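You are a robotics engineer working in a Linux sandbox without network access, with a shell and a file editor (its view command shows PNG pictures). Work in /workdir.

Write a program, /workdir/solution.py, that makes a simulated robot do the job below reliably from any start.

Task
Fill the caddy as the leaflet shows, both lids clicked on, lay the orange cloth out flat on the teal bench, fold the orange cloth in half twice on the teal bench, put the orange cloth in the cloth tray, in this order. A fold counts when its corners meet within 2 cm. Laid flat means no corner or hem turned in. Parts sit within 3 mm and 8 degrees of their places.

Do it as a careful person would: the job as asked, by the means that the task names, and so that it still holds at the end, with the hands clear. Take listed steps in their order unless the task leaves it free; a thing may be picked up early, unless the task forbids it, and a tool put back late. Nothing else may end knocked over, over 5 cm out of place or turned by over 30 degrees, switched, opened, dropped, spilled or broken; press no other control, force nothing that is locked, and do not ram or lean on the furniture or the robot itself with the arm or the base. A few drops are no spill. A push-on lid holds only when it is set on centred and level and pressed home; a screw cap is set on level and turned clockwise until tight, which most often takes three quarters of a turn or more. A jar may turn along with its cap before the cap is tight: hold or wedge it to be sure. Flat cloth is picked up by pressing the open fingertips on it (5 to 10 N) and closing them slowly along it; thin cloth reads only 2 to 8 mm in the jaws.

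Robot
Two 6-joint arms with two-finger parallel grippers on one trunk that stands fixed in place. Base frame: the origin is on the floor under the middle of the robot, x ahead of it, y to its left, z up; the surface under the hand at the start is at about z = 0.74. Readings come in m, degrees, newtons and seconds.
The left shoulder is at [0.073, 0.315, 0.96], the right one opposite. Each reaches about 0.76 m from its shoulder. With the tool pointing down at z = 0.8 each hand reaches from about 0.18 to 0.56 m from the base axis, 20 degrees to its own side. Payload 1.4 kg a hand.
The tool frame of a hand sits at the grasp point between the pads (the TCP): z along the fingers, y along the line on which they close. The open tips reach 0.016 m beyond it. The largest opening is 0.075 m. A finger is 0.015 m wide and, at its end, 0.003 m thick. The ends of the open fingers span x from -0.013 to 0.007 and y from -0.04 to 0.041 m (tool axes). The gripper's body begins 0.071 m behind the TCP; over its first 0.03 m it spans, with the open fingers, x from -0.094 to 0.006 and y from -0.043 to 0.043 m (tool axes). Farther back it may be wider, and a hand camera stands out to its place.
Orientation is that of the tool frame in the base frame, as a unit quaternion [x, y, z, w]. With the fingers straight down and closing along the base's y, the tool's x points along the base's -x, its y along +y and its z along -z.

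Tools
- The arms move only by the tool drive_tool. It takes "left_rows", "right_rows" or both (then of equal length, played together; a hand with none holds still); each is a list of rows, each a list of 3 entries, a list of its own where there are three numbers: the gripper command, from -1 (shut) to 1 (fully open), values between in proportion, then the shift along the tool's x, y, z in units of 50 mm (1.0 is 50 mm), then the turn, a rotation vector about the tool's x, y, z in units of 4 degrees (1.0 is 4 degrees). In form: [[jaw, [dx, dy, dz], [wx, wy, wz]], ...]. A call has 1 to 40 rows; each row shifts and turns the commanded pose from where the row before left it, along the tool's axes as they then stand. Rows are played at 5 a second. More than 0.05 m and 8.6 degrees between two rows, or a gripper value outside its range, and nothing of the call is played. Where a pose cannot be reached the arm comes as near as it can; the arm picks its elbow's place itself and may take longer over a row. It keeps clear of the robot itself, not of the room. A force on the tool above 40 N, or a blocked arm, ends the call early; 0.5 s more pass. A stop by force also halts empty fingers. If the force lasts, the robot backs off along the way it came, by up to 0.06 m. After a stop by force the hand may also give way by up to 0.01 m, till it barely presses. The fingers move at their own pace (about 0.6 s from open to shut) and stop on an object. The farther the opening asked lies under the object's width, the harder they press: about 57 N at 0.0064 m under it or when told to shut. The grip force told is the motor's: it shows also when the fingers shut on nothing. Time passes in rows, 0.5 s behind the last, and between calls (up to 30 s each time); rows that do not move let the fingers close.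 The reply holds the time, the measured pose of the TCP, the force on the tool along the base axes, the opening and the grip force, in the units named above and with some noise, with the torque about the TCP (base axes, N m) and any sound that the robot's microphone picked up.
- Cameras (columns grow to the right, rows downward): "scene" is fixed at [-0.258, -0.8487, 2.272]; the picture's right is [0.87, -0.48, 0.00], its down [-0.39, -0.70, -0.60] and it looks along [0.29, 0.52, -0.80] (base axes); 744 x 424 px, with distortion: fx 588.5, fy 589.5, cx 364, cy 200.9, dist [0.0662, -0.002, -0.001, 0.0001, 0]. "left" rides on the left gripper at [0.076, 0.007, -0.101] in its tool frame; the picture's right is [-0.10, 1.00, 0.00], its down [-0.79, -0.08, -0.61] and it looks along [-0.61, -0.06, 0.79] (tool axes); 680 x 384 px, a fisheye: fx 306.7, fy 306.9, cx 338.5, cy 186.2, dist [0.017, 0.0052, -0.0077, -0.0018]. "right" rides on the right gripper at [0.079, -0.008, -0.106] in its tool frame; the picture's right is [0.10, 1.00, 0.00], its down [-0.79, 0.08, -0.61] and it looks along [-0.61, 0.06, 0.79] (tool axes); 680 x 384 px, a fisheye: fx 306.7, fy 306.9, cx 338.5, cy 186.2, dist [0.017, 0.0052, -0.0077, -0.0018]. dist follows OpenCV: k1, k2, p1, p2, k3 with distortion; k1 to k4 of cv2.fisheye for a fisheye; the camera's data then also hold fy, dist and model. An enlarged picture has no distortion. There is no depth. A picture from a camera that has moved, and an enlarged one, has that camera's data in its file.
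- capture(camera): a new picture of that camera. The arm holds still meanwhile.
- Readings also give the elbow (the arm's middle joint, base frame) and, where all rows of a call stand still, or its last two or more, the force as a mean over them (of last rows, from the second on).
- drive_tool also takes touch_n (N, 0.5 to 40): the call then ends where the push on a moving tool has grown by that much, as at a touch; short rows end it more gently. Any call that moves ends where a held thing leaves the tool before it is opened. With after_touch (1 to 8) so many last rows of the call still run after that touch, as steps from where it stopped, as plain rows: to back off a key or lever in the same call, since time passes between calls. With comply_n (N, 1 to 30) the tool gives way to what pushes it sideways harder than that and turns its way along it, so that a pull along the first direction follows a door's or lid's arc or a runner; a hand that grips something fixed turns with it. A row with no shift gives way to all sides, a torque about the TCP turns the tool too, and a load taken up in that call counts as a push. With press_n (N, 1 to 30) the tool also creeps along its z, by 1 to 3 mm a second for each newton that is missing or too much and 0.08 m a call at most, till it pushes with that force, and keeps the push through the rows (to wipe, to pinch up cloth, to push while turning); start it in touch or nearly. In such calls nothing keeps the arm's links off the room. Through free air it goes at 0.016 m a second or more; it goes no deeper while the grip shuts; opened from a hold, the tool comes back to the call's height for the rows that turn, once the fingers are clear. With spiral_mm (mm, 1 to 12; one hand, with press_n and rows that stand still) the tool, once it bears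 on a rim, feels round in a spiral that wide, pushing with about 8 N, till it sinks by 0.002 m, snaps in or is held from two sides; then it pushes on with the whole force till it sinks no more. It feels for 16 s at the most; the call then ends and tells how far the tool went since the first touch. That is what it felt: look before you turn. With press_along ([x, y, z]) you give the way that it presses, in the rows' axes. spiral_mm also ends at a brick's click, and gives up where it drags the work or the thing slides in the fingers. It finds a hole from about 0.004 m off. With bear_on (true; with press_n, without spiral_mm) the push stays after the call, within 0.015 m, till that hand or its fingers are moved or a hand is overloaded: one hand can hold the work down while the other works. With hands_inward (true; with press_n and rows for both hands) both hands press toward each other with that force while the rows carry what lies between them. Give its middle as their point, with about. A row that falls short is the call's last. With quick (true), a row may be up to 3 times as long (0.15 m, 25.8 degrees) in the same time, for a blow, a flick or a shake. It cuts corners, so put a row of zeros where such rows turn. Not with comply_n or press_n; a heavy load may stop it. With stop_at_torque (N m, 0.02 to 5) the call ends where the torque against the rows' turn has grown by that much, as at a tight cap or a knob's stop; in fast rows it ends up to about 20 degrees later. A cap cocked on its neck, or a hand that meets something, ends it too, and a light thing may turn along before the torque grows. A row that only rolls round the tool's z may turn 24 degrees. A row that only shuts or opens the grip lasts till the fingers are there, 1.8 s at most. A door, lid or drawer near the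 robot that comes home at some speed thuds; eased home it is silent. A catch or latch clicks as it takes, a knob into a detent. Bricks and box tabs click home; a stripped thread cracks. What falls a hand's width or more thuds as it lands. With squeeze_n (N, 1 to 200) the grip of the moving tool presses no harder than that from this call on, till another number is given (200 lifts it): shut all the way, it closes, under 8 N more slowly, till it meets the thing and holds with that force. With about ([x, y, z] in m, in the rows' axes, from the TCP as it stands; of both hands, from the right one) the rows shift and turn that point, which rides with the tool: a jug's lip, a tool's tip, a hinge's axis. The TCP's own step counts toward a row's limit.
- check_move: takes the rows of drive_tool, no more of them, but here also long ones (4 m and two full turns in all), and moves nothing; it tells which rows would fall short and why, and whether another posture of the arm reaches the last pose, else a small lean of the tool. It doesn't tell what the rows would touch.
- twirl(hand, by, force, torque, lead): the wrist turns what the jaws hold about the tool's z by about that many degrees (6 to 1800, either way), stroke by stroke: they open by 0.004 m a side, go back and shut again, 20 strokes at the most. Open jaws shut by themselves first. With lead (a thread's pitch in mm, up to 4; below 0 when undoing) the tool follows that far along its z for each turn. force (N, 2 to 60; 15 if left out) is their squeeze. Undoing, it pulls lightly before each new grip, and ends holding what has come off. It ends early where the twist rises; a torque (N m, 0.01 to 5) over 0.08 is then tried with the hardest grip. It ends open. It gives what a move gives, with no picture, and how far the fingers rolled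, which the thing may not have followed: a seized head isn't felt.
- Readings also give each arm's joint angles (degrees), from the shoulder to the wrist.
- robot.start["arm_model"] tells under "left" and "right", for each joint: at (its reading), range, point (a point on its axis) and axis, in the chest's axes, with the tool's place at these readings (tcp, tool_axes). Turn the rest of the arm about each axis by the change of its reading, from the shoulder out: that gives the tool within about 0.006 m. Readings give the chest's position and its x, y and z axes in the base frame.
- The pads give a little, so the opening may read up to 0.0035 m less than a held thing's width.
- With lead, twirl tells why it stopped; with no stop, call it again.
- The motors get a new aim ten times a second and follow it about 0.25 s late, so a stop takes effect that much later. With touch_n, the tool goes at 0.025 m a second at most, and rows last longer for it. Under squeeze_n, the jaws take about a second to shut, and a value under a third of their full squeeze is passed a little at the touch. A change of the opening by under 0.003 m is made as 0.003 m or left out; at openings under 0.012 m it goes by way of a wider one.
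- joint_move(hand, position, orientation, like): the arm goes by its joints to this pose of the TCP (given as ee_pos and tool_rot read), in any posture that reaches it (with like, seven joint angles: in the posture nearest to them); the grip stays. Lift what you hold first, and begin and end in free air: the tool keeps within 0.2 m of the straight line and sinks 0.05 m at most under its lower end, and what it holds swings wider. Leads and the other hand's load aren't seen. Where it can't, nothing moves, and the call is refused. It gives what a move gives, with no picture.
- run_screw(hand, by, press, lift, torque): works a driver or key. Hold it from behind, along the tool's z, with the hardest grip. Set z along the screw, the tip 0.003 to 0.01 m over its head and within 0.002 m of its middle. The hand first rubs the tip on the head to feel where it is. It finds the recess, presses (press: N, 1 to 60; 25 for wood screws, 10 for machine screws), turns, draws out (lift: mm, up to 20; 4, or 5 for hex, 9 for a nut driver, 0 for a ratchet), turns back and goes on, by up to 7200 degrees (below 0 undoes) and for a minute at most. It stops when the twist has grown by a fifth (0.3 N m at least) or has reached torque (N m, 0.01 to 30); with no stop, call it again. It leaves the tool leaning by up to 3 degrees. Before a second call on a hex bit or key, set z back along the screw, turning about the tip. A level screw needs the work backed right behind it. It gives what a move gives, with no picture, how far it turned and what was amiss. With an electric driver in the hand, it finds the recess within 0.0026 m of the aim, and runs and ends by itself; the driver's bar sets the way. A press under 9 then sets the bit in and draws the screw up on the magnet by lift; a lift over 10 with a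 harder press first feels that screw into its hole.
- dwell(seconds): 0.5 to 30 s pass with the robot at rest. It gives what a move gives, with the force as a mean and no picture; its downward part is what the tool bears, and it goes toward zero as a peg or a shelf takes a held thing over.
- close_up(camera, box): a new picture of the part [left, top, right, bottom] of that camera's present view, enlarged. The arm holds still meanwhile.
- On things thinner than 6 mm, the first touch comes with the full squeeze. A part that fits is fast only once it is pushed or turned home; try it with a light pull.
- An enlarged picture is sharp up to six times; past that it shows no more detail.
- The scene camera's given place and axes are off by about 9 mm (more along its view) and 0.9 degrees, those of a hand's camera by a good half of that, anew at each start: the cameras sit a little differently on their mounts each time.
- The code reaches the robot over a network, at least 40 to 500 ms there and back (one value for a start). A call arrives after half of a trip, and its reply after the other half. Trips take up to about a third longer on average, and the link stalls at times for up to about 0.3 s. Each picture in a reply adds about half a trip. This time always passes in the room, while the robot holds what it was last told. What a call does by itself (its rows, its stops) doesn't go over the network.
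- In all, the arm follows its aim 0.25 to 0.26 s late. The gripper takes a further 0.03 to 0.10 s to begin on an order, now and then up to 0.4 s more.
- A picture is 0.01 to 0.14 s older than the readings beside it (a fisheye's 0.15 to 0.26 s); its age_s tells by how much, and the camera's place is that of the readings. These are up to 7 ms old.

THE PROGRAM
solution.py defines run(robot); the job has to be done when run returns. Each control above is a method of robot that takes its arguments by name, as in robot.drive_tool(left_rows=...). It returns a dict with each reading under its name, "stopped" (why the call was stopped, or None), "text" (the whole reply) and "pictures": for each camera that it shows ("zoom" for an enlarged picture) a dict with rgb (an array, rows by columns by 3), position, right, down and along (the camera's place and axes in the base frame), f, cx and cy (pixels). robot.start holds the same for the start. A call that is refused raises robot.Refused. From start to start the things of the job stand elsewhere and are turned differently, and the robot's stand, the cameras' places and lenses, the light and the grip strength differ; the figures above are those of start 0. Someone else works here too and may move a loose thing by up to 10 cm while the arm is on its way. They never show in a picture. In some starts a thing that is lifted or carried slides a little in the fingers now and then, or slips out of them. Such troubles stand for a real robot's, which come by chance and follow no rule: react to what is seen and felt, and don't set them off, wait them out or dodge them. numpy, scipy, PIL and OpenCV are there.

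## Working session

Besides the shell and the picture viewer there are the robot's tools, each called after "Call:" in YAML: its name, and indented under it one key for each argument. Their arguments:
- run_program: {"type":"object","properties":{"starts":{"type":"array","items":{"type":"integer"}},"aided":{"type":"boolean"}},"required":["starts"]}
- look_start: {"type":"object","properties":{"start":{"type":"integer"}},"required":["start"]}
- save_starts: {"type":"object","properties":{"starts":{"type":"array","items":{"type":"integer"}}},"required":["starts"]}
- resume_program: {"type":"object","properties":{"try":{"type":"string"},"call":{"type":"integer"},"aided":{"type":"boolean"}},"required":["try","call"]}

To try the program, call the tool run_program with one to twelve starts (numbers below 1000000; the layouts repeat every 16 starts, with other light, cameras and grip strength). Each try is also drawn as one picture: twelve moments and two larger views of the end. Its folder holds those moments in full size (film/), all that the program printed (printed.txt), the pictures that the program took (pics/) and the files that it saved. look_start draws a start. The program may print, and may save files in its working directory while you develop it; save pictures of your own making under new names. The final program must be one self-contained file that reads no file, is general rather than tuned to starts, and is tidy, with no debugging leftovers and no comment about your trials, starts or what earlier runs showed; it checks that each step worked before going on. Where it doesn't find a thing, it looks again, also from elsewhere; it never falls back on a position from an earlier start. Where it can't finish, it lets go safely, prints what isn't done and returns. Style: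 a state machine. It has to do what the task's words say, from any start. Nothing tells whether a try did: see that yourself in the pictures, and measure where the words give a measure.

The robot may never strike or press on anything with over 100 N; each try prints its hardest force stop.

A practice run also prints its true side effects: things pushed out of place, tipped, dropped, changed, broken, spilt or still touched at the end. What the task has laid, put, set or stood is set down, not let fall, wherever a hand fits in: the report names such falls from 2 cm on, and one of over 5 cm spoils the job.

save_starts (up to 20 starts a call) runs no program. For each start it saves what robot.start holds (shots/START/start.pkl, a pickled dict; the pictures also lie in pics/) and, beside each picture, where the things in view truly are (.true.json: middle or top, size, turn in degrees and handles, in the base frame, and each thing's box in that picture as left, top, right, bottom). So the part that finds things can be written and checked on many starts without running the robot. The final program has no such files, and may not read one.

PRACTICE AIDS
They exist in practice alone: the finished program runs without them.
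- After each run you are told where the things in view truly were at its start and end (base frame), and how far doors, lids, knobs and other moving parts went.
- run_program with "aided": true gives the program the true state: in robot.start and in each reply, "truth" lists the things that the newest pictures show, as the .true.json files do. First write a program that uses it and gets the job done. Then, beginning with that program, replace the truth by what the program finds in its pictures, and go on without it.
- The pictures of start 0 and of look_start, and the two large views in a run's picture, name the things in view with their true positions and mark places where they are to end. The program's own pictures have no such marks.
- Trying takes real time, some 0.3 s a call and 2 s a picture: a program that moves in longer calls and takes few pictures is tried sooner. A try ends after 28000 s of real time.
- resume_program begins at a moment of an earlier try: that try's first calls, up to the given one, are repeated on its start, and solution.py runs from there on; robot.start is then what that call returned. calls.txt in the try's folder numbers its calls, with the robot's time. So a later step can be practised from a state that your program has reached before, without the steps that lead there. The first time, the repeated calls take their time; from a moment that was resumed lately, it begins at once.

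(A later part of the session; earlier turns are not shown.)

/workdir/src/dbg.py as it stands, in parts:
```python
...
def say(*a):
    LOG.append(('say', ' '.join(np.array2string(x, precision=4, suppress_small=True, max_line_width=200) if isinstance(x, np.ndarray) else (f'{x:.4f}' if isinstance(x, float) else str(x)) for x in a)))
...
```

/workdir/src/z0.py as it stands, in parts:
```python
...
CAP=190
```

```bash
cd /workdir/dev; cat > s3.sh <<'E'
for d in $(ls -d /workdir/runs/$1_start* | sort -t t -k3 -n); do echo "== ${d##*/} $(grep variant $d/say.txt | cut -c9-) $(grep -o 'checkpoint [0-9]* [a-z]*_[a-z]*' $d/say.txt | grep -v choose | awk '{printf "%s", ($3=="scrape_corner"?"X":$3=="fold_once"?" F" $2 " ":substr($3,1,1))}')"; grep -E "^see (pack|tray)|TROU|EXC|CAP|far|peek|shut" $d/say.txt | sed -E "s/ blunt \[[^]]*\]//; s/ top / t/; s/ U0.... at \[[^]]*\]//; s/, /,/g; s/ cam \[[^]]*\]//; s/^ +//; s/peek //; s/open 0...//" | cut -c1-150; done
E
bash s3.sh 102
```

```text
== 102_start0 (0.026, 0.044, 4, 0.024) ssssssd
TROUBLE spread_cloth 98 Trouble('the cloth is not in the fingers') swing 
CAP
== 102_start2 (0.026, 0.044, 0, 0.024) ssdd F117 fsi
pinched 127 [438,-193,739] [[-139,301,1],[-139,-16,3],[139,-15,5],[139,298,1]]
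hung 129 [589,-186,912] [[7,288,45],[-8,7,41],[0,2,42],[11,252,47]]
laid 132 [355,-191,752] [[140,298,1],[137,-18,1],[137,-15,6],[141,295,1]]
far 140 held [66,122,29] 61/5/-36 [[140,156,1],[196,74,3],[195,78,1],[140,153,1]]
far 144 held [30,139,24] 82/-0/-35 [[140,156,1],[168,125,3],[167,128,1],[139,154,2]]
far 147 held [17,149,24] 82/0/-35 [[139,156,1],[156,150,4],[154,153,1],[138,155,2]]
see packet 159 A0.26 len [153,157,157,151]  t14 MAX 4 xy 4 [[1,-1,1],[1,-1,5],[0,3,2],[0,-2,2]]
down 168 [421,-43,739] [[75,149,1],[75,149,5],[73,151,2],[74,148,2]]
shut w1.8 -2/-3/-3
pinched 172 [414,-33,740] [[81,140,1],[80,122,5],[78,139,3],[80,139,2]]
laid 175 [422,-417,754] [[79,159,5],[79,129,9],[73,158,8],[78,159,6]]
see tray 182 A0.26 len [153,154,166,154]  t35 MAX 29 xy 29 [[1,8,5],[2,-22,9],[-4,7,8],[0,8,6]]
== 102_start4 (0.026, 0.044, 4, 0.024) sssssd F156 fsi
TROUBLE spread_cloth 90 Trouble('the cloth is not in the fingers') shut 
TROUBLE spread_cloth 110 Trouble('the cloth is not in the fingers') shut 
TROUBLE spread_cloth 130 Trouble('the cloth is not in the fingers') shut 
pinched 167 [437,-155,738] [[-137,295,2],[-140,-20,1],[137,-9,1],[143,295,3]]
hung 169 [574,-185,906] [[-60,265,57],[11,-1,34],[21,26,36],[-11,281,44]]
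laid 172 [339,-189,751] [[122,279,0],[132,-20,2],[136,-3,1],[142,297,5]]
far 180 held [66,117,22] 62/4/-35 [[122,137,0],[194,67,6],[190,60,9],[140,155,6]]
far 185 held [30,137,25] 82/-0/-35 [[122,138,0],[167,122,7],[167,117,8],[137,158,8]]
far 189 held [15,151,24] 82/0/-35 [[122,138,0],[152,151,7],[152,147,8],[136,159,3]]
see packet 204 A0.25 len [151,156,147,153]  t21 MAX 27 xy 26 [[-10,-16,0],[3,7,8],[4,4,8],[4,5,3]]
down 213 [399,-33,739] [[62,124,0],[75,146,9],[76,144,9],[76,145,3]]
shut w10.6 -0/-1/2
pinched 217 [400,-22,742] [[61,112,0],[73,128,11],[74,127,11],[75,132,4]]
laid 220 [384,-414,758] [[56,142,5],[67,125,13],[65,127,14],[57,142,13]]
see tray 227 A0.25 len [147,149,148,166]  t29 MAX 22 xy 20 [[-6,8,5],[7,-9,13],[4,-6,13],[-5,8,13]]
== 102_start8 (0.032, 0.05, 4, 0.027) ssssdd F175 fsi
pinched 185 [424,-198,738] [[-123,309,2],[-137,-8,1],[137,-23,1],[156,288,1]]
hung 187 [574,-188,910] [[44,280,51],[10,11,45],[11,1,40],[34,297,58]]
laid 190 [336,-190,752] [[139,304,1],[127,-12,3],[133,-14,2],[142,297,2]]
far 198 held [65,119,24] 62/4/-35 [[138,161,1],[184,51,2],[190,64,6],[141,154,2]]
far 203 held [29,137,21] 82/-0/-35 [[138,161,1],[161,100,2],[163,111,10],[140,154,2]]
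far 208 held [17,158,24] 82/0/-35 [[138,161,1],[152,138,5],[153,150,10],[136,162,1]]
see packet 222 A0.26 len [156,152,158,159]  t18 MAX 13 xy 12 [[1,2,1],[-1,-9,7],[-1,4,10],[-1,3,1]]
down 230 [399,-32,739] [[76,146,1],[74,136,7],[74,149,10],[74,147,1]]
shut w2.0 -2/0/1
pinched 234 [403,-26,739] [[73,139,1],[70,124,7],[69,140,12],[71,142,1]]
laid 236 [393,-418,758] [[80,158,5],[76,126,11],[71,156,18],[78,159,5]]
see tray 243 A0.26 len [154,151,163,156]  t25 MAX 32 xy 32 [[4,8,5],[1,-23,11],[-6,7,18],[2,9,5]]
== 102_start12 (0.026, 0.044, 4, 0.024) sd F84 fsi
pinched 96 [452,-253,740] [[-153,285,1],[-135,-24,1],[138,-4,10],[126,310,1]]
hung 98 [592,-238,918] [[-61,261,67],[17,0,52],[39,8,59],[-28,262,53]]
laid 101 [357,-244,754] [[121,302,5],[136,-8,9],[137,-7,15],[137,305,1]]
far 109 held [64,120,21] 62/-0/-35 [[122,157,8],[187,63,1],[185,62,1],[137,160,1]]
far 113 held [30,140,24] 82/-0/-35 [[121,158,7],[164,114,1],[162,113,1],[137,161,1]]
far 116 held [19,160,23] 81/0/-35 [[121,159,3],[152,141,1],[150,140,1],[137,163,1]]
see packet 131 A0.25 len [156,158,142,151]  t27 MAX 17 xy 17 [[-12,2,3],[5,-3,1],[3,-5,1],[3,6,1]]
down 139 [419,-80,739] [[58,140,3],[74,136,1],[73,133,2],[73,144,1]]
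shut w12.2 -0/-1/1
pinched 143 [417,-72,740] [[59,131,4],[75,122,3],[74,123,2],[74,135,1]]
laid 146 [422,-468,757] [[73,139,6],[79,127,7],[78,129,6],[80,141,6]]
see tray 153 A0.26 len [153,152,153,159]  t22 MAX 13 xy 13 [[-5,6,6],[1,-7,7],[1,-6,6],[3,7,5]]
== 102_start15 (0.026, 0.044, 4, 0.024) ssdd F119 fsi
pinched 129 [428,-132,737] [[-116,297,12],[-138,-14,4],[137,-18,1],[154,294,1]]
hung 131 [575,-135,916] [[-27,283,51],[13,-9,50],[16,-1,55],[13,284,34]]
laid 134 [336,-137,751] [[151,290,1],[132,-25,1],[135,-19,1],[153,292,1]]
far 142 held [59,120,23] 62/16/-35 [[147,148,1],[194,85,12],[188,77,9],[147,149,1]]
far 147 held [30,140,26] 82/4/-35 [[146,148,1],[167,137,13],[164,130,10],[146,152,3]]
far 152 held [18,138,20] 82/4/-35 [[147,148,1],[157,146,12],[154,141,10],[146,152,2]]
see packet 167 A0.25 len [153,156,149,152]  t17 MAX 14 xy 5 [[2,-2,1],[0,3,14],[-2,-2,12],[1,2,2]]
down 176 [401,11,738] [[86,142,1],[83,146,14],[82,142,12],[85,146,2]]
shut w8.0 -2/-1/1
pinched 180 [404,22,739] [[83,130,1],[79,127,16],[76,124,14],[82,131,2]]
laid 183 [377,-363,756] [[80,137,5],[84,128,16],[74,133,18],[80,138,6]]
see tray 190 A0.26 len [152,157,157,156]  t25 MAX 15 xy 11 [[1,3,5],[4,-7,16],[-6,-1,18],[0,4,6]]
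== 102_start16 (0.026, 0.044, 0, 0.024) ssssssd
TROUBLE spread_cloth 58 Trouble('the cloth is not in the fingers') swing 
TROUBLE spread_cloth 106 Trouble('the cloth is not in the fingers') shut 
CAP
== 102_start18 (0.026, 0.044, 4, 0.024) ssdd F116 fsi
pinched 126 [437,-180,738] [[-142,296,1],[-135,-21,3],[140,-12,5],[133,301,1]]
hung 128 [592,-185,909] [[15,289,57],[11,8,40],[18,-2,42],[22,266,55]]
laid 131 [357,-190,753] [[133,300,2],[136,-17,1],[135,-14,7],[139,297,1]]
far 139 held [68,119,26] 61/5/-35 [[132,157,2],[193,64,3],[194,70,1],[138,155,1]]
far 144 held [30,136,19] 82/-1/-35 [[132,158,1],[167,116,3],[166,122,1],[138,156,1]]
far 146 held [17,152,23] 82/-0/-35 [[132,158,1],[155,146,5],[153,151,1],[138,156,1]]
see packet 160 A0.25 len [149,156,157,154]  t13 MAX 9 xy 8 [[-5,0,1],[3,-1,6],[1,3,1],[0,-2,1]]
down 169 [416,-35,738] [[74,145,1],[82,144,6],[80,148,1],[79,143,1]]
shut w2.3 -3/-1/1
pinched 173 [417,-25,739] [[73,136,1],[80,125,6],[76,136,2],[78,134,1]]
laid 176 [419,-414,753] [[64,146,5],[76,128,9],[67,145,6],[68,146,5]]
see tray 183 A0.25 len [149,151,156,160]  t24 MAX 21 xy 20 [[-5,4,5],[7,-13,9],[-2,4,7],[-1,5,5]]
== 102_start20 (0.026, 0.044, 4, 0.024) ssdssdss
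TROUBLE spread_cloth 113 Trouble('the cloth is not in the fingers') shut 
TROUBLE spread_cloth 134 Trouble('the cloth is not in the fingers') shut 
TROUBLE spread_cloth 171 Trouble('the cloth is not in the fingers') swing 
CAP
== 102_start24 (0.026, 0.044, 0, 0.024) sssddd F161 fsi
pinched 171 [427,-199,737] [[-126,307,1],[-112,-9,1],[131,-23,6],[141,282,21]]
hung 173 [573,-189,908] [[-1,297,52],[-12,-2,60],[3,10,26],[45,254,69]]
laid 176 [338,-190,752] [[139,285,5],[84,-25,7],[123,-22,4],[132,282,22]]
far 184 held [65,117,28] 61/4/-35 [[139,142,5],[171,62,2],[196,68,1],[130,140,21]]
far 189 held [29,137,21] 82/-0/-35 [[139,142,3],[145,108,6],[169,118,1],[129,141,22]]
far 193 held [12,141,23] 82/0/-35 [[139,142,5],[127,131,9],[151,142,11],[133,148,17]]
see packet 205 A0.25 len [154,149,161,155]  t30 MAX 26 xy 25 [[8,-3,5],[-16,-7,9],[7,5,15],[2,6,15]]
down 214 [397,-45,740] [[80,140,5],[56,136,9],[79,148,15],[74,149,15]]
shut w1.7 -7/0/-3
pinched 218 [401,-39,740] [[76,134,5],[55,120,8],[74,141,16],[70,142,16]]
laid 220 [393,-416,757] [[70,154,9],[49,125,12],[64,162,21],[64,160,19]]
see tray 227 A0.27 len [154,153,164,157]  t30 MAX 39 xy 38 [[8,4,9],[-12,-25,12],[2,12,21],[2,10,19]]
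== 102_start28 (0.026, 0.044, 4, 0.024) ssdssd F165 fsi
pinched 175 [433,-240,738] [[-140,294,3],[-134,-18,1],[141,-10,1],[135,300,6]]
hung 177 [592,-236,908] [[-50,266,68],[14,3,39],[10,8,42],[-27,296,63]]
laid 180 [355,-243,751] [[136,293,1],[137,-15,4],[139,-12,4],[137,296,13]]
far 188 held [64,119,18] 62/-1/-35 [[134,149,1],[191,64,1],[189,63,1],[134,153,15]]
far 193 held [30,140,24] 82/0/-35 [[135,150,1],[165,122,1],[165,120,1],[132,154,15]]
far 195 held [12,147,24] 82/1/-35 [[136,151,1],[147,147,7],[147,145,7],[130,156,13]]
see packet 206 A0.25 len [150,156,146,155]  t22 MAX 14 xy 8 [[3,-3,1],[0,1,13],[0,-1,13],[-3,3,13]]
down 215 [418,-87,738] [[74,138,1],[70,142,13],[71,140,13],[68,143,12]]
shut w12.0 1/-1/1
pinched 219 [416,-74,739] [[76,125,1],[70,125,12],[72,124,12],[72,129,12]]
laid 221 [423,-467,756] [[72,139,5],[70,133,14],[69,132,13],[69,139,15]]
see tray 228 A0.26 len [155,158,152,155]  t22 MAX 11 xy 7 [[2,3,5],[0,-3,15],[-1,-4,14],[-1,4,16]]
== 102_start31 (0.026, 0.044, 0, 0.024) sssd F127 fsi
pinched 137 [427,-111,738] [[-122,306,2],[-135,-8,5],[136,-28,11],[150,286,1]]
hung 139 [571,-133,909] [[-1,287,40],[21,13,47],[27,-7,43],[3,254,46]]
laid 142 [337,-136,752] [[141,299,1],[135,-12,1],[134,-19,13],[138,294,2]]
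far 150 held [63,113,18] 62/15/-35 [[141,158,1],[191,63,4],[198,77,1],[137,154,2]]
far 155 held [30,136,22] 82/4/-35 [[141,158,1],[166,127,7],[168,137,1],[135,156,2]]
far 160 held [13,137,21] 82/4/-35 [[141,158,1],[152,137,7],[154,147,1],[136,157,2]]
see packet 174 A0.26 len [156,153,155,155]  t21 MAX 12 xy 10 [[3,-1,1],[-2,-4,10],[-1,6,3],[-1,-2,2]]
down 183 [395,15,740] [[83,148,1],[78,145,10],[79,155,4],[79,147,2]]
shut w2.9 1/-1/-2
pinched 187 [396,28,740] [[81,135,1],[73,127,11],[75,139,6],[77,134,2]]
laid 190 [374,-364,755] [[79,143,5],[71,129,15],[71,145,10],[75,142,6]]
see tray 197 A0.25 len [153,153,152,153]  t22 MAX 18 xy 16 [[5,3,5],[-3,-11,15],[-3,5,10],[1,2,6]]
```

```bash
cd /workdir/src; ls -la; wc -l p*.py; cat build.sh; cat p7_cloth.py
```

```text
total 336
drwxr-xr-x 2 agent agent  4096 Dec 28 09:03 .
drwxr-xr-x 9 agent agent  4096 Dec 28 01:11 ..
-rwxr-xr-x 1 agent agent   193 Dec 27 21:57 build.sh
-rw-r--r-- 1 agent agent  2752 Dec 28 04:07 dbg.py
-rw-r--r-- 1 agent agent 10896 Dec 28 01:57 old7.txt
-rw-r--r-- 1 agent agent  7390 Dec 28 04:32 old7b.txt
-rw-r--r-- 1 agent agent  3252 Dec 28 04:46 old7c.txt
-rw-r--r-- 1 agent agent  3415 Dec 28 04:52 old7d.txt
-rw-r--r-- 1 agent agent  3721 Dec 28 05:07 old7e.txt
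-rw-r--r-- 1 agent agent  2339 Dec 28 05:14 old7f.txt
-rw-r--r-- 1 agent agent 15484 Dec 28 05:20 old7g.txt
-rw-r--r-- 1 agent agent 15222 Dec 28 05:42 old7h.txt
-rw-r--r-- 1 agent agent 17147 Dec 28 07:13 old7i.txt
-rw-r--r-- 1 agent agent 18244 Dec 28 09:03 old7j.txt
-rw-r--r-- 1 agent agent  3928 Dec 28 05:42 p0_head.py
-rw-r--r-- 1 agent agent 19836 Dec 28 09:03 p1_arm.py
-rw-r--r-- 1 agent agent  9555 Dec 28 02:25 p2_picture.py
-rw-r--r-- 1 agent agent 11948 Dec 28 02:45 p3_survey.py
-rw-r--r-- 1 agent agent 13465 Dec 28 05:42 p4_hands.py
-rw-r--r-- 1 agent agent 10321 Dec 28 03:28 p5_parts.py
-rw-r--r-- 1 agent agent 15179 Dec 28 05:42 p6_caddy.py
-rw-r--r-- 1 agent agent 19574 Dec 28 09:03 p7_cloth.py
-rw-r--r-- 1 agent agent  7074 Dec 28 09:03 p8_job.py
-rw-r--r-- 1 agent agent  1182 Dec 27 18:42 t1.py
-rw-r--r-- 1 agent agent  1068 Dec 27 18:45 t2.py
-rw-r--r-- 1 agent agent  1283 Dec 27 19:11 t3.py
-rw-r--r-- 1 agent agent  2261 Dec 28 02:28 x0.py
-rw-r--r-- 1 agent agent   507 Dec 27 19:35 x1.py
-rw-r--r-- 1 agent agent  1018 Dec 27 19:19 x2.py
-rw-r--r-- 1 agent agent  9909 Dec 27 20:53 x3.py
-rw-r--r-- 1 agent agent  2176 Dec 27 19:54 x4.py
-rw-r--r-- 1 agent agent   365 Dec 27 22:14 x5.py
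-rw-r--r-- 1 agent agent  1341 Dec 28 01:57 x6.py
-rw-r--r-- 1 agent agent  1738 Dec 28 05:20 x7.py
-rw-r--r-- 1 agent agent  3359 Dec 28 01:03 x8.py
-rw-r--r-- 1 agent agent  2853 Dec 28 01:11 x9.py
-rw-r--r-- 1 agent agent  1954 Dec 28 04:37 xc.py
-rw-r--r-- 1 agent agent  4500 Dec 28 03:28 y1.py
-rw-r--r-- 1 agent agent  6621 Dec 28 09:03 z0.py
-rw-r--r-- 1 agent agent   922 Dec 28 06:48 z1.py
-rw-r--r-- 1 agent agent   871 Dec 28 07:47 z2.py
-rw-r--r-- 1 agent agent  1523 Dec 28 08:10 z3.py
   152 p0_head.py
   382 p1_arm.py
   194 p2_picture.py
   213 p3_survey.py
   228 p4_hands.py
   175 p5_parts.py
   277 p6_caddy.py
   348 p7_cloth.py
   175 p8_job.py
  2144 total
#!/bin/bash
cd /workdir/src; cat $(ls p[0-9]_*.py) "$@" > ../solution.py; [ $# -gt 0 ] && echo "RESUME='$R'" >> ../solution.py; python3 -c "import ast;ast.parse(open('../solution.py').read())"


# --------------------------------------------------------------------- cloth

CLOTH = 0.305
UNSAG = 0.6
ZONE = Plan((0.13, -0.65), (0.8, 0.5), 0.002)
LONG_LAY = ((0.347, 0.31), (0.317, 0.28), (0.062, 0.045), (0.027, 0.033), (0.0, 0.025))
SHORT_LAY = ((0.24, 0.175), (0.21, 0.14), (0.15, 0.115), (0.035, 0.025), (0.0, 0.012))
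STOW = ((0.24, 0.03), (0.2, 0.045), (0.1, 0.045), (0.02, 0.025), (0, 0.016))
GRASP = (0.026, 0.044, 4, 0.024)
FAN = ((-90, 0.06, 0), (-65, 0.075, 0), (-40, 0.065, 0), (-20, 0.05, 0), (0, 0.04, 0), (20, 0.035, -18), (40, 0.03, -35),
       (62, 0.024, -35))


def farthest(points, way):
    """The end of an outline in a direction."""
    return points[np.argsort(points @ towards(way))[-3:]].mean(0)


class Shape:
    """The cloth's outline from above. Its tips and sides count from the near left corner and the near side."""

    def __init__(self, outline):
        self.outline = on_bench(outline)
        self.area = cv2.contourArea(np.float32(outline))
        quads = on_bench(list(itertools.combinations(cv2.convexHull(np.float32(outline))[:, 0].astype(float), 4)))
        tips = quads[cross(quads[:, 2] - quads[:, 0], quads[:, 3] - quads[:, 1])[:, 2].argmax()]
        self.tips = np.roll(tips, -np.argmin((tips + np.roll(tips, -1, 0))[:, 0]), 0)
        lines = []
        for i, (a, b) in enumerate(zip(self.tips, np.roll(self.tips, -1, 0))):
            length, out = norm(b - a), cross(unit(b - a), UP)
            part, bulge = (self.outline - a) @ (b - a) / length ** 2, (self.outline - a) @ out
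            middle = (np.abs(part - 0.5) < 0.33) & (bulge > -0.04)
            if middle.sum() < 5:
                raise Trouble("the cloth's outline is not clear")
            slope, offset = np.polyfit(part[middle], bulge[middle], 1)
            lines.append((a + out * offset, b - a + out * slope))
        self.corners = np.array([a + u * cross(b - a, v)[2] / cross(u, v)[2]
                                 for (a, u), (b, v) in zip(lines, lines[-1:] + lines)])
        self.middles = (self.corners + np.roll(self.corners, -1, 0)) / 2
        self.lengths = norm(self.corners - np.roll(self.corners, -1, 0))
        self.centre = self.corners.mean(0)
        self.spans = ((self.outline - self.centre) @ unit(self.corners - self.centre).T).max(0)
        self.bluntness = norm(self.corners - self.centre) - self.spans

    def within(self, tip, depth):
        """A point that far inside a tip."""
        return tip + unit(self.outline[norm(self.outline - tip) < 0.04].mean(0) - tip) * depth

    def unevenness(self):
        """By what share the outline falls short of the whole square."""
        return max(1 - self.spans.min() / self.spans.max(), 1 - self.lengths.min() / self.lengths.max(),
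                   1.01 - self.area / CLOTH ** 2)

    def is_near(self):
        return self.centre[0] < 0.455

    def is_narrow(self):
        """Whether the left or the right hem is turned in."""
        return self.lengths[::2].mean() < min(self.lengths[1::2].mean(), CLOTH) - 0.014

    def is_quarter(self):
        """Whether the outline is the square that two good folds leave."""
        return 0.21 < self.area / CLOTH ** 2 < 0.29 and np.all(np.abs(self.lengths - CLOTH / 2) < 0.02)


class Cloth:
    """Spreads, folds and stows the cloth."""

    def __init__(self, hands):
        self.hands = hands
        self.both = self.left, self.right = hands.left, hands.right
        self.last_held, self.misses = None, 0

    @property
    def tray(self):
        return self.hands.survey.pose_of("tray")

    @property
    def site(self):
        """The middle of the free stretch of bench between tray and caddy."""
        return vec(np.clip(self.tray.p[0] + 0.01, 0.39, 0.43), self.tray.p[1] + 0.305, BENCH_Z)

    def _viewpoint(self, arm, target, alone):
        side, other = np.sign(arm.chain.base[1]), self.both[arm is self.left]
        for lean, distance, yaw in itertools.product((5, 10, 15, 20, 25, 30, 40), (0.44, 0.40), (55, 70, 40, 20, 0)):
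            goal = self.hands.viewing(arm, target, pointing(-side * yaw, lean), distance, down=24)
            balls = arm.balls(goal)
            room = apart(balls, other.balls(other.pose)) - 0.03 if alone else (balls[:, 1] - target[1]) * side - BALL_RADII
            if arm.comfortable(goal) and np.all(room > 0):
                return goal
        raise Trouble("there is no view of the cloth")

    @staticmethod
    def _outline(plan, pictures, z=BENCH_Z + 0.002):
        """The largest patch that some picture shows orange and none shows as bench or tray."""
        orange, teal, blue = (np.max([plan.view(picture, picture.colour(name), z) for picture in pictures], 0) > 0.5
                              for name in ("orange", "teal", "blue"))
        outlines = cv2.findContours(np.uint8(orange & ~teal & ~blue), cv2.RETR_EXTERNAL, cv2.CHAIN_APPROX_NONE)[0]
        outline = max(outlines, key=cv2.contourArea, default=None)
        if outline is None or cv2.contourArea(outline) * plan.cell ** 2 < 0.02 ** 2:
            raise Trouble("the cloth was not found")
        return plan.place(outline[:, 0, ::-1])

    def see(self, target, arms=None):
        """The cloth's shape, from pictures with the fingers open and shut."""
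        hands, arms = self.hands, arms or self.both
        hands.travel({arm: self._viewpoint(arm, target, len(arms) == 1) for arm in arms}, 0.88, jaws=OPEN, rest=1)
        pictures = [hands.look(arm) for arm in arms]
        hands.grip(arms, 0.0)
        return Shape(self._outline(ZONE, pictures + [hands.look(arm) for arm in arms]))

    def approach(self, spots, opening):
        """Bring the fingertips close over their (point, yaw); gives the stances in which they will touch."""
        hands = self.hands
        stances = hands.stances({arm: Stance(point + UP * 0.001, yaw) for arm, (point, yaw) in spots.items()}, opening, 0.03)
        overs = hands.stances({arm: stance._replace(tip=tipped(*stance).p - tipped(*stance).R[:, 2] * 0.05)
                               for arm, stance in stances.items()}, opening)
        hands.travel({arm: tipped(*stance) for arm, stance in overs.items()}, 0.86, jaws=opening, rest=1)
        return stances

    def touch_down(self, stances, force):
        hands, goals = self.hands, {arm: tipped(*stance) for arm, stance in stances.items()}
        hovers = {arm: shifted(goal, UP * 0.012) for arm, goal in goals.items()}
        hands.straight(hovers, 0.012, rest=1)
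        hands.settle(hovers, 0.0015, 2)
        hands.straight(goals, 0.004)
        hands.push({arm: -force * UP for arm in stances})

    def pinch(self, stances, force=6):
        """Press the open fingertips on the cloth and close them along it."""
        self.touch_down(stances, force)
        self.shut(stances, int(max(arm.jaw for arm in stances) / 0.005) + 1, force)

    def shut(self, arms, rows, force):
        """Close the fingers to the end, although the cloth may shift in them and stop the call."""
        hands = self.hands
        for _ in range(5):
            if hands.grip(arms, 0.0, rows) and hands.grip(arms, 0.0, 2):
                break
            loose, rows = [arm for arm in arms if arm.name in (hands.reply["stopped"] or "")], 4
            if loose:
                hands.push({arm: -force * UP for arm in loose})
        self.check_hold(arms)

    @staticmethod
    def check_hold(arms):
        if any(not 0.0008 < arm.width < 0.02 for arm in arms):
            raise Trouble("the cloth is not in the fingers")

    def rise(self, arms, height=0.07):
        self.hands.sweep({arm: [arm.stance._replace(tip=arm.stance.tip + UP * height)] for arm in arms})

    def release(self, arms, opening=0.04):
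        self.hands.grip(arms, opening, 4)
        self.rise(arms)

    def line(self):
        """The middle, the heading and the length of the line from the right fingertips to the left."""
        left, right = (arm.stance.tip for arm in self.both)
        return (left + right) / 2, heading(left - right), norm(left - right)

    def swing(self, stops, length, step=0.015):
        """Carry the line between the hands through stops: (its middle, its heading, the two hands' yaws)."""
        self.hands.sweep({arm: [Stance(middle + towards(way) * length * side, *vec(yaws[i])) for middle, way, yaws in stops]
                          for i, (arm, side) in enumerate(zip(self.both, (0.5, -0.5)))}, step, rest=1)
        self.check_hold(self.both)

    def hoist(self, top, way, yaws, length):
        """Lift the cloth off the bench, then turn it in the air."""
        middle, first, _ = self.line()
        held, spin = np.array([arm.stance.yaw for arm in self.both]), np.degrees(wrapped(np.radians(way - first)))
        aloft = vec((middle + top)[:2] / 2, top[2] - 0.25 * (top[2] - BENCH_Z))
        self.swing([(middle + UP * 0.05, first, held), (aloft, first, held)]
                   + [(top, first + spin * part, held + (yaws - held) * part) for part in (1 / 3, 2 / 3, 1)], length, 0.02)

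    def _hem_holds(self, shape):
        """Ways to hold one side by its ends, the best first: a long side, not the one last held, that needs little turning."""
        options = []
        for side, away in itertools.product(range(4), (False, True)):
            ends, mirror = shape.tips[[(side + away) % 4, (side + 1 - away) % 4]], -1 if away else 1
            spin = np.degrees(wrapped(np.radians(90 - heading(ends[0] - ends[1]))))
            spots = {arm: (shape.within(end, 0.027 + 0.008 * (self.misses % 3)), yaw * mirror - spin / 2)
                     for arm, end, yaw in zip(self.both, ends, (-45, 45))}
            if abs(spin) < 100:
                length = min(norm(ends[0] - ends[1]), CLOTH - 0.005)
                cost = (0.0002 if shape.is_narrow() else 0.0006) * abs(spin) - length + 0.12 * (side == self.last_held)
                options.append((cost + 0.005 * (side == 1) + 0.002 * away, side, spots, spin, away))
        return sorted(options, key=lambda option: option[0])

    def spread(self, shape):
        """Take up one side by its ends, stretch it, and lay the cloth down by drawing it over the bench."""
        for _, side, spots, spin, away in self._hem_holds(shape):
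            with suppress(Trouble):
                stances = self.approach(spots, 0.046)
                break
        else:
            raise Trouble("there is no way to take up the cloth")
        self.last_held, self.misses = side, self.misses + 1
        self.pinch(stances)
        self.last_held, self.misses, mirror = (2, 0, -1) if away else (0, 0, 1)
        yaws = np.clip([arm.stance.yaw + spin for arm in self.both], -100, 100)
        top, easy, length = self.site + UP * 0.32, np.array([-30.0, 30.0]) * mirror, self.line()[2]
        self.hoist(top, 90, easy, length)
        while length < CLOTH - 0.04 and length - self.line()[2] < 0.01:
            length = min(length + 0.024, CLOTH - 0.04)
            self.swing([(top, 90, easy)], length, 0.02)
        middle = vec(0.475, self.site[1:]) if away else self.site
        self.swing([(middle + vec((back - 0.137) * mirror, 0, height), 90, easy if height > 0.1 else yaws)
                    for back, height in LONG_LAY], self.line()[2])
        self.release(self.both)
        return middle

    def drag(self, shape, away):
        """Press on the far or the near corners and pull them along and apart: what is turned under behind unrolls."""
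        hands, leading, trailing = self.hands, *([[3, 2], [0, 1]][::1 if away else -1])
        spots = [shape.within(tip, 0.022) for tip in shape.tips[leading]]
        veer = 2 * (shape.spans[trailing] - 0.5 * shape.spans[leading]) @ [1, -1]
        middle = vec(0.63 if away else 0.285, self.site[1] + (np.clip(veer, -0.015, 0) if away else np.clip(veer, 0, 0.04)), BENCH_Z)
        half = min(norm(spots[0] - spots[1]) + 0.04, CLOTH - 0.022) / 2
        stances = self.approach({arm: (spot, hands.bearing(arm, spot)) for arm, spot in zip(self.both, spots)}, 0.0)
        self.touch_down(stances, 3)
        hands.sweep({arm: [stances[arm]._replace(tip=middle + vec(0, side, 0.001), lean=0)]
                     for arm, side in zip(self.both, (half, -half))}, 0.012, press=3, rest=1)
        self.rise(self.both, 0.05)
        return middle + vec(-0.135 if away else 0.135, 0, 0)

    def scrape(self, shape):
        """Press on the bluntest corner and slide inward, which unrolls what is turned under there."""
        hands, corner = self.hands, int(shape.bluntness.argmax())
        arm, way = self.both[corner in (1, 2)], unit(shape.centre - shape.corners[corner])
        spot = shape.centre - way * (shape.spans[corner] - 0.006)
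        hands.park(self.both[arm is self.left])
        stance = self.approach({arm: (spot, hands.bearing(arm, spot))}, 0.0)[arm]
        for stroke in range(2):
            start = stance._replace(tip=stance.tip + way * 0.012 * stroke)
            self.touch_down({arm: start}, 4)
            hands.sweep({arm: [start._replace(tip=start.tip + way * 0.028)]}, 0.006, press=4, rest=1)
            self.rise([arm], 0.03)

    def fold_once(self, shape):
        """Hang the cloth from the ends of its middle line and lay it down double. The right hand keeps its hold."""
        ends = shape.middles[[3, 1]] - unit(shape.middles[2] - shape.middles[0]) * 0.001
        ends += unit(ends[::-1] - ends) * 0.012
        self.left.strictness = self.right.strictness = 4
        stances = self.approach({arm: (end, heading(ends[1] - ends[0])) for arm, end in zip(self.both, ends)}, 0.05)
        self.pinch({arm: stance._replace(roll=-UNSAG) for arm, stance in stances.items()})
        yaws, length = np.array([-90, -90]), self.line()[2] + 0.003
        crease = np.maximum(self.site - vec(CLOTH / 4, 0, 0), [0.335, -1, 0])
        stops = [(crease + vec(back, 0, height), 90, yaws) for back, height in SHORT_LAY]
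        self.hoist(*stops[0], length)
        self.swing(stops[1:], length, 0.012)
        middle, _, length = self.line()
        self.release([self.left])
        return on_bench(middle), length / 2

    def lead(self, held):
        """Move the held end of the crease exactly to a place just over the lower half."""
        hands, right = self.hands, self.right
        goal = tipped(*hands.stances({right: Stance(held, 82, 0, FAN[-1][2])}, 0.0)[right])
        hands.straight({right: goal}, 0.008, rest=1)
        hands.settle({right: goal}, 0.0015, 3, vec(0, 0, TIP))
        self.check_hold([right])

    def _overhead(self, target):
        """A pose of the left hand that looks steeply down on a point and leaves the right one room to go on."""
        left, right = self.both
        others = right.balls(stacked([right.pose, tipped(*right.stance._replace(tip=right.stance.tip + [-0.06, 0.03, 0], yaw=82))]))
        for slant, distance, yaw, roll in itertools.product((0, 6, 12, 20, 30), (0.36, 0.42), (-90, -60, -115), (25, 10, 40)):
            goal = self.hands.viewing(left, target, pointing(yaw, slant - 20, roll), distance, 20, -roll)
            if left.comfortable(goal) and apart(left.balls(goal), others).min() > 0.03:
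                return goal
        raise Trouble("there is no view of the cloth's corners")

    def fold_twice(self, pivot, radius):
        """Turn the right half over like a fan, until its free corner comes to lie on that of the left half."""
        hands, left, right, near = self.hands, self.left, self.right, pivot + vec(0.138, CLOTH / 2, 0)
        plan = Plan(near[:2] - [0.07, 0.13], near[:2] + [0.11, 0.06], 0.001)
        hands.park(left)
        right.strictness = 3
        hands.sweep({right: [Stance(pivot + towards(way) * np.sqrt((radius - 0.005) ** 2 - height ** 2) + UP * height, way, 0, roll)
                             for way, height, roll in FAN]}, 0.01, rest=1)
        self.check_hold([right])
        hands.travel({left: self._overhead(near + vec(0.015, -0.025, 0))}, jaws=OPEN, rest=1)
        outline = on_bench(self._outline(plan, [hands.look(left)], BENCH_Z + 0.006))
        under = farthest(outline[norm(outline - near) < 0.035], 45)
        if norm(under - near) > 0.025:
            raise Trouble("the first fold is askew")
        self.lead(pivot + towards(78) * radius + UP * FAN[-1][1])
        for short in (0.011, 0.0):
            outline = on_bench(self._outline(plan, [hands.look(left)], BENCH_Z + 0.007))
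            beyond = outline[outline[:, 0] > under[0] + 0.004]
            if not len(beyond):
                break
            miss = under + vec(short, 0.003 - 0.8 * short, 0) - farthest(beyond, 40)
            if norm(miss) > 0.04 + 3 * short:
                raise Trouble("the upper half of the cloth has not turned over cleanly")
            held = on_bench(right.stance.tip) + vec(miss[0], miss[1] + 0.8 * miss[0], FAN[-1][1])
            self.lead(vec(held[0], pivot[1] + np.clip(held[1] - pivot[1], radius - 0.02, radius + 0.016), held[2]))
        self.release([right])
        left.strictness = right.strictness = 1
        return (pivot + under) / 2

    def stow(self, packet):
        """Take the packet by its last crease, which wraps all layers, and draw it over the rim into the tray."""
        hands, right = self.hands, self.right
        side = int(np.argmin(packet.middles[:, 1]))
        first = heading(cross(packet.corners[(side + 1) % 4] - packet.corners[side], UP)) % 360
        last = 270 + np.degrees(wrapped(4 * turn_of(self.tray.R)[2]) / 4)
        spot = packet.middles[side] - towards(first) * GRASP[0]
        hands.park(self.left)
        right.strictness = 4
        stance = self.approach({right: (spot + towards(first) * GRASP[1] / 2, first - 270)}, GRASP[1])[right]
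        stance = stance._replace(tip=stance.tip + UP * 0.0015, roll=GRASP[2])
        self.touch_down({right: stance}, 5)
        parts = np.linspace(0, 1, 12)[1:]
        hands.follow({right: [right.joints_for(tipped(*stance._replace(tip=stance.tip - towards(first) * GRASP[3] * part)))
                              for part in np.minimum(1.15 * parts, 1)]}, GRASP[1] * (1 - parts), press=5)
        self.shut([right], 2, 5)
        right.strictness = 1
        end = self.tray.p + towards(last) * 0.062
        stops = [(spot + UP * 0.015, first)] + [(end - towards(last) * back + UP * height, last) for back, height in STOW
                                                if back <= max((end - spot) @ towards(last), 0)]
        hands.sweep({right: [Stance(tip, course - 270, 0) for tip, course in stops]}, 0.012, rest=1)
        self.check_hold([right])
        self.release([right], 0.03)

    def in_tray(self, packet):
        return np.abs(to_local(self.tray, packet.outline)[:, :2]).max() < FIXTURES["tray"].half[0] - 0.004

    def put_down(self):
        """Lay what the hands still hold on the bench, and let go."""
        hands = self.hands
        self.left.strictness = self.right.strictness = 1
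        spots = {arm: self.site + vec(-0.1, np.clip(arm.stance.tip[1] - self.site[1], -0.14, 0.14), 0.03)
                 for arm in self.both if arm.laden and arm.stance.tip[2] > BENCH_Z + 0.05}
        with suppress(Trouble):
            if len(spots) == 1:
                hands.park(*(arm for arm in self.both if not arm.laden))
            if spots:
                hands.sweep({arm: [arm.stance._replace(tip=spot)] for arm, spot in spots.items()})
        for arm in self.both:
            hands.regain(arm)
        hands.grip(self.both, 0.04, 4)
        for arm in sorted(self.both, key=lambda arm: -arm.pose.p[2]):
            with suppress(Trouble):
                hands.park(arm)
```

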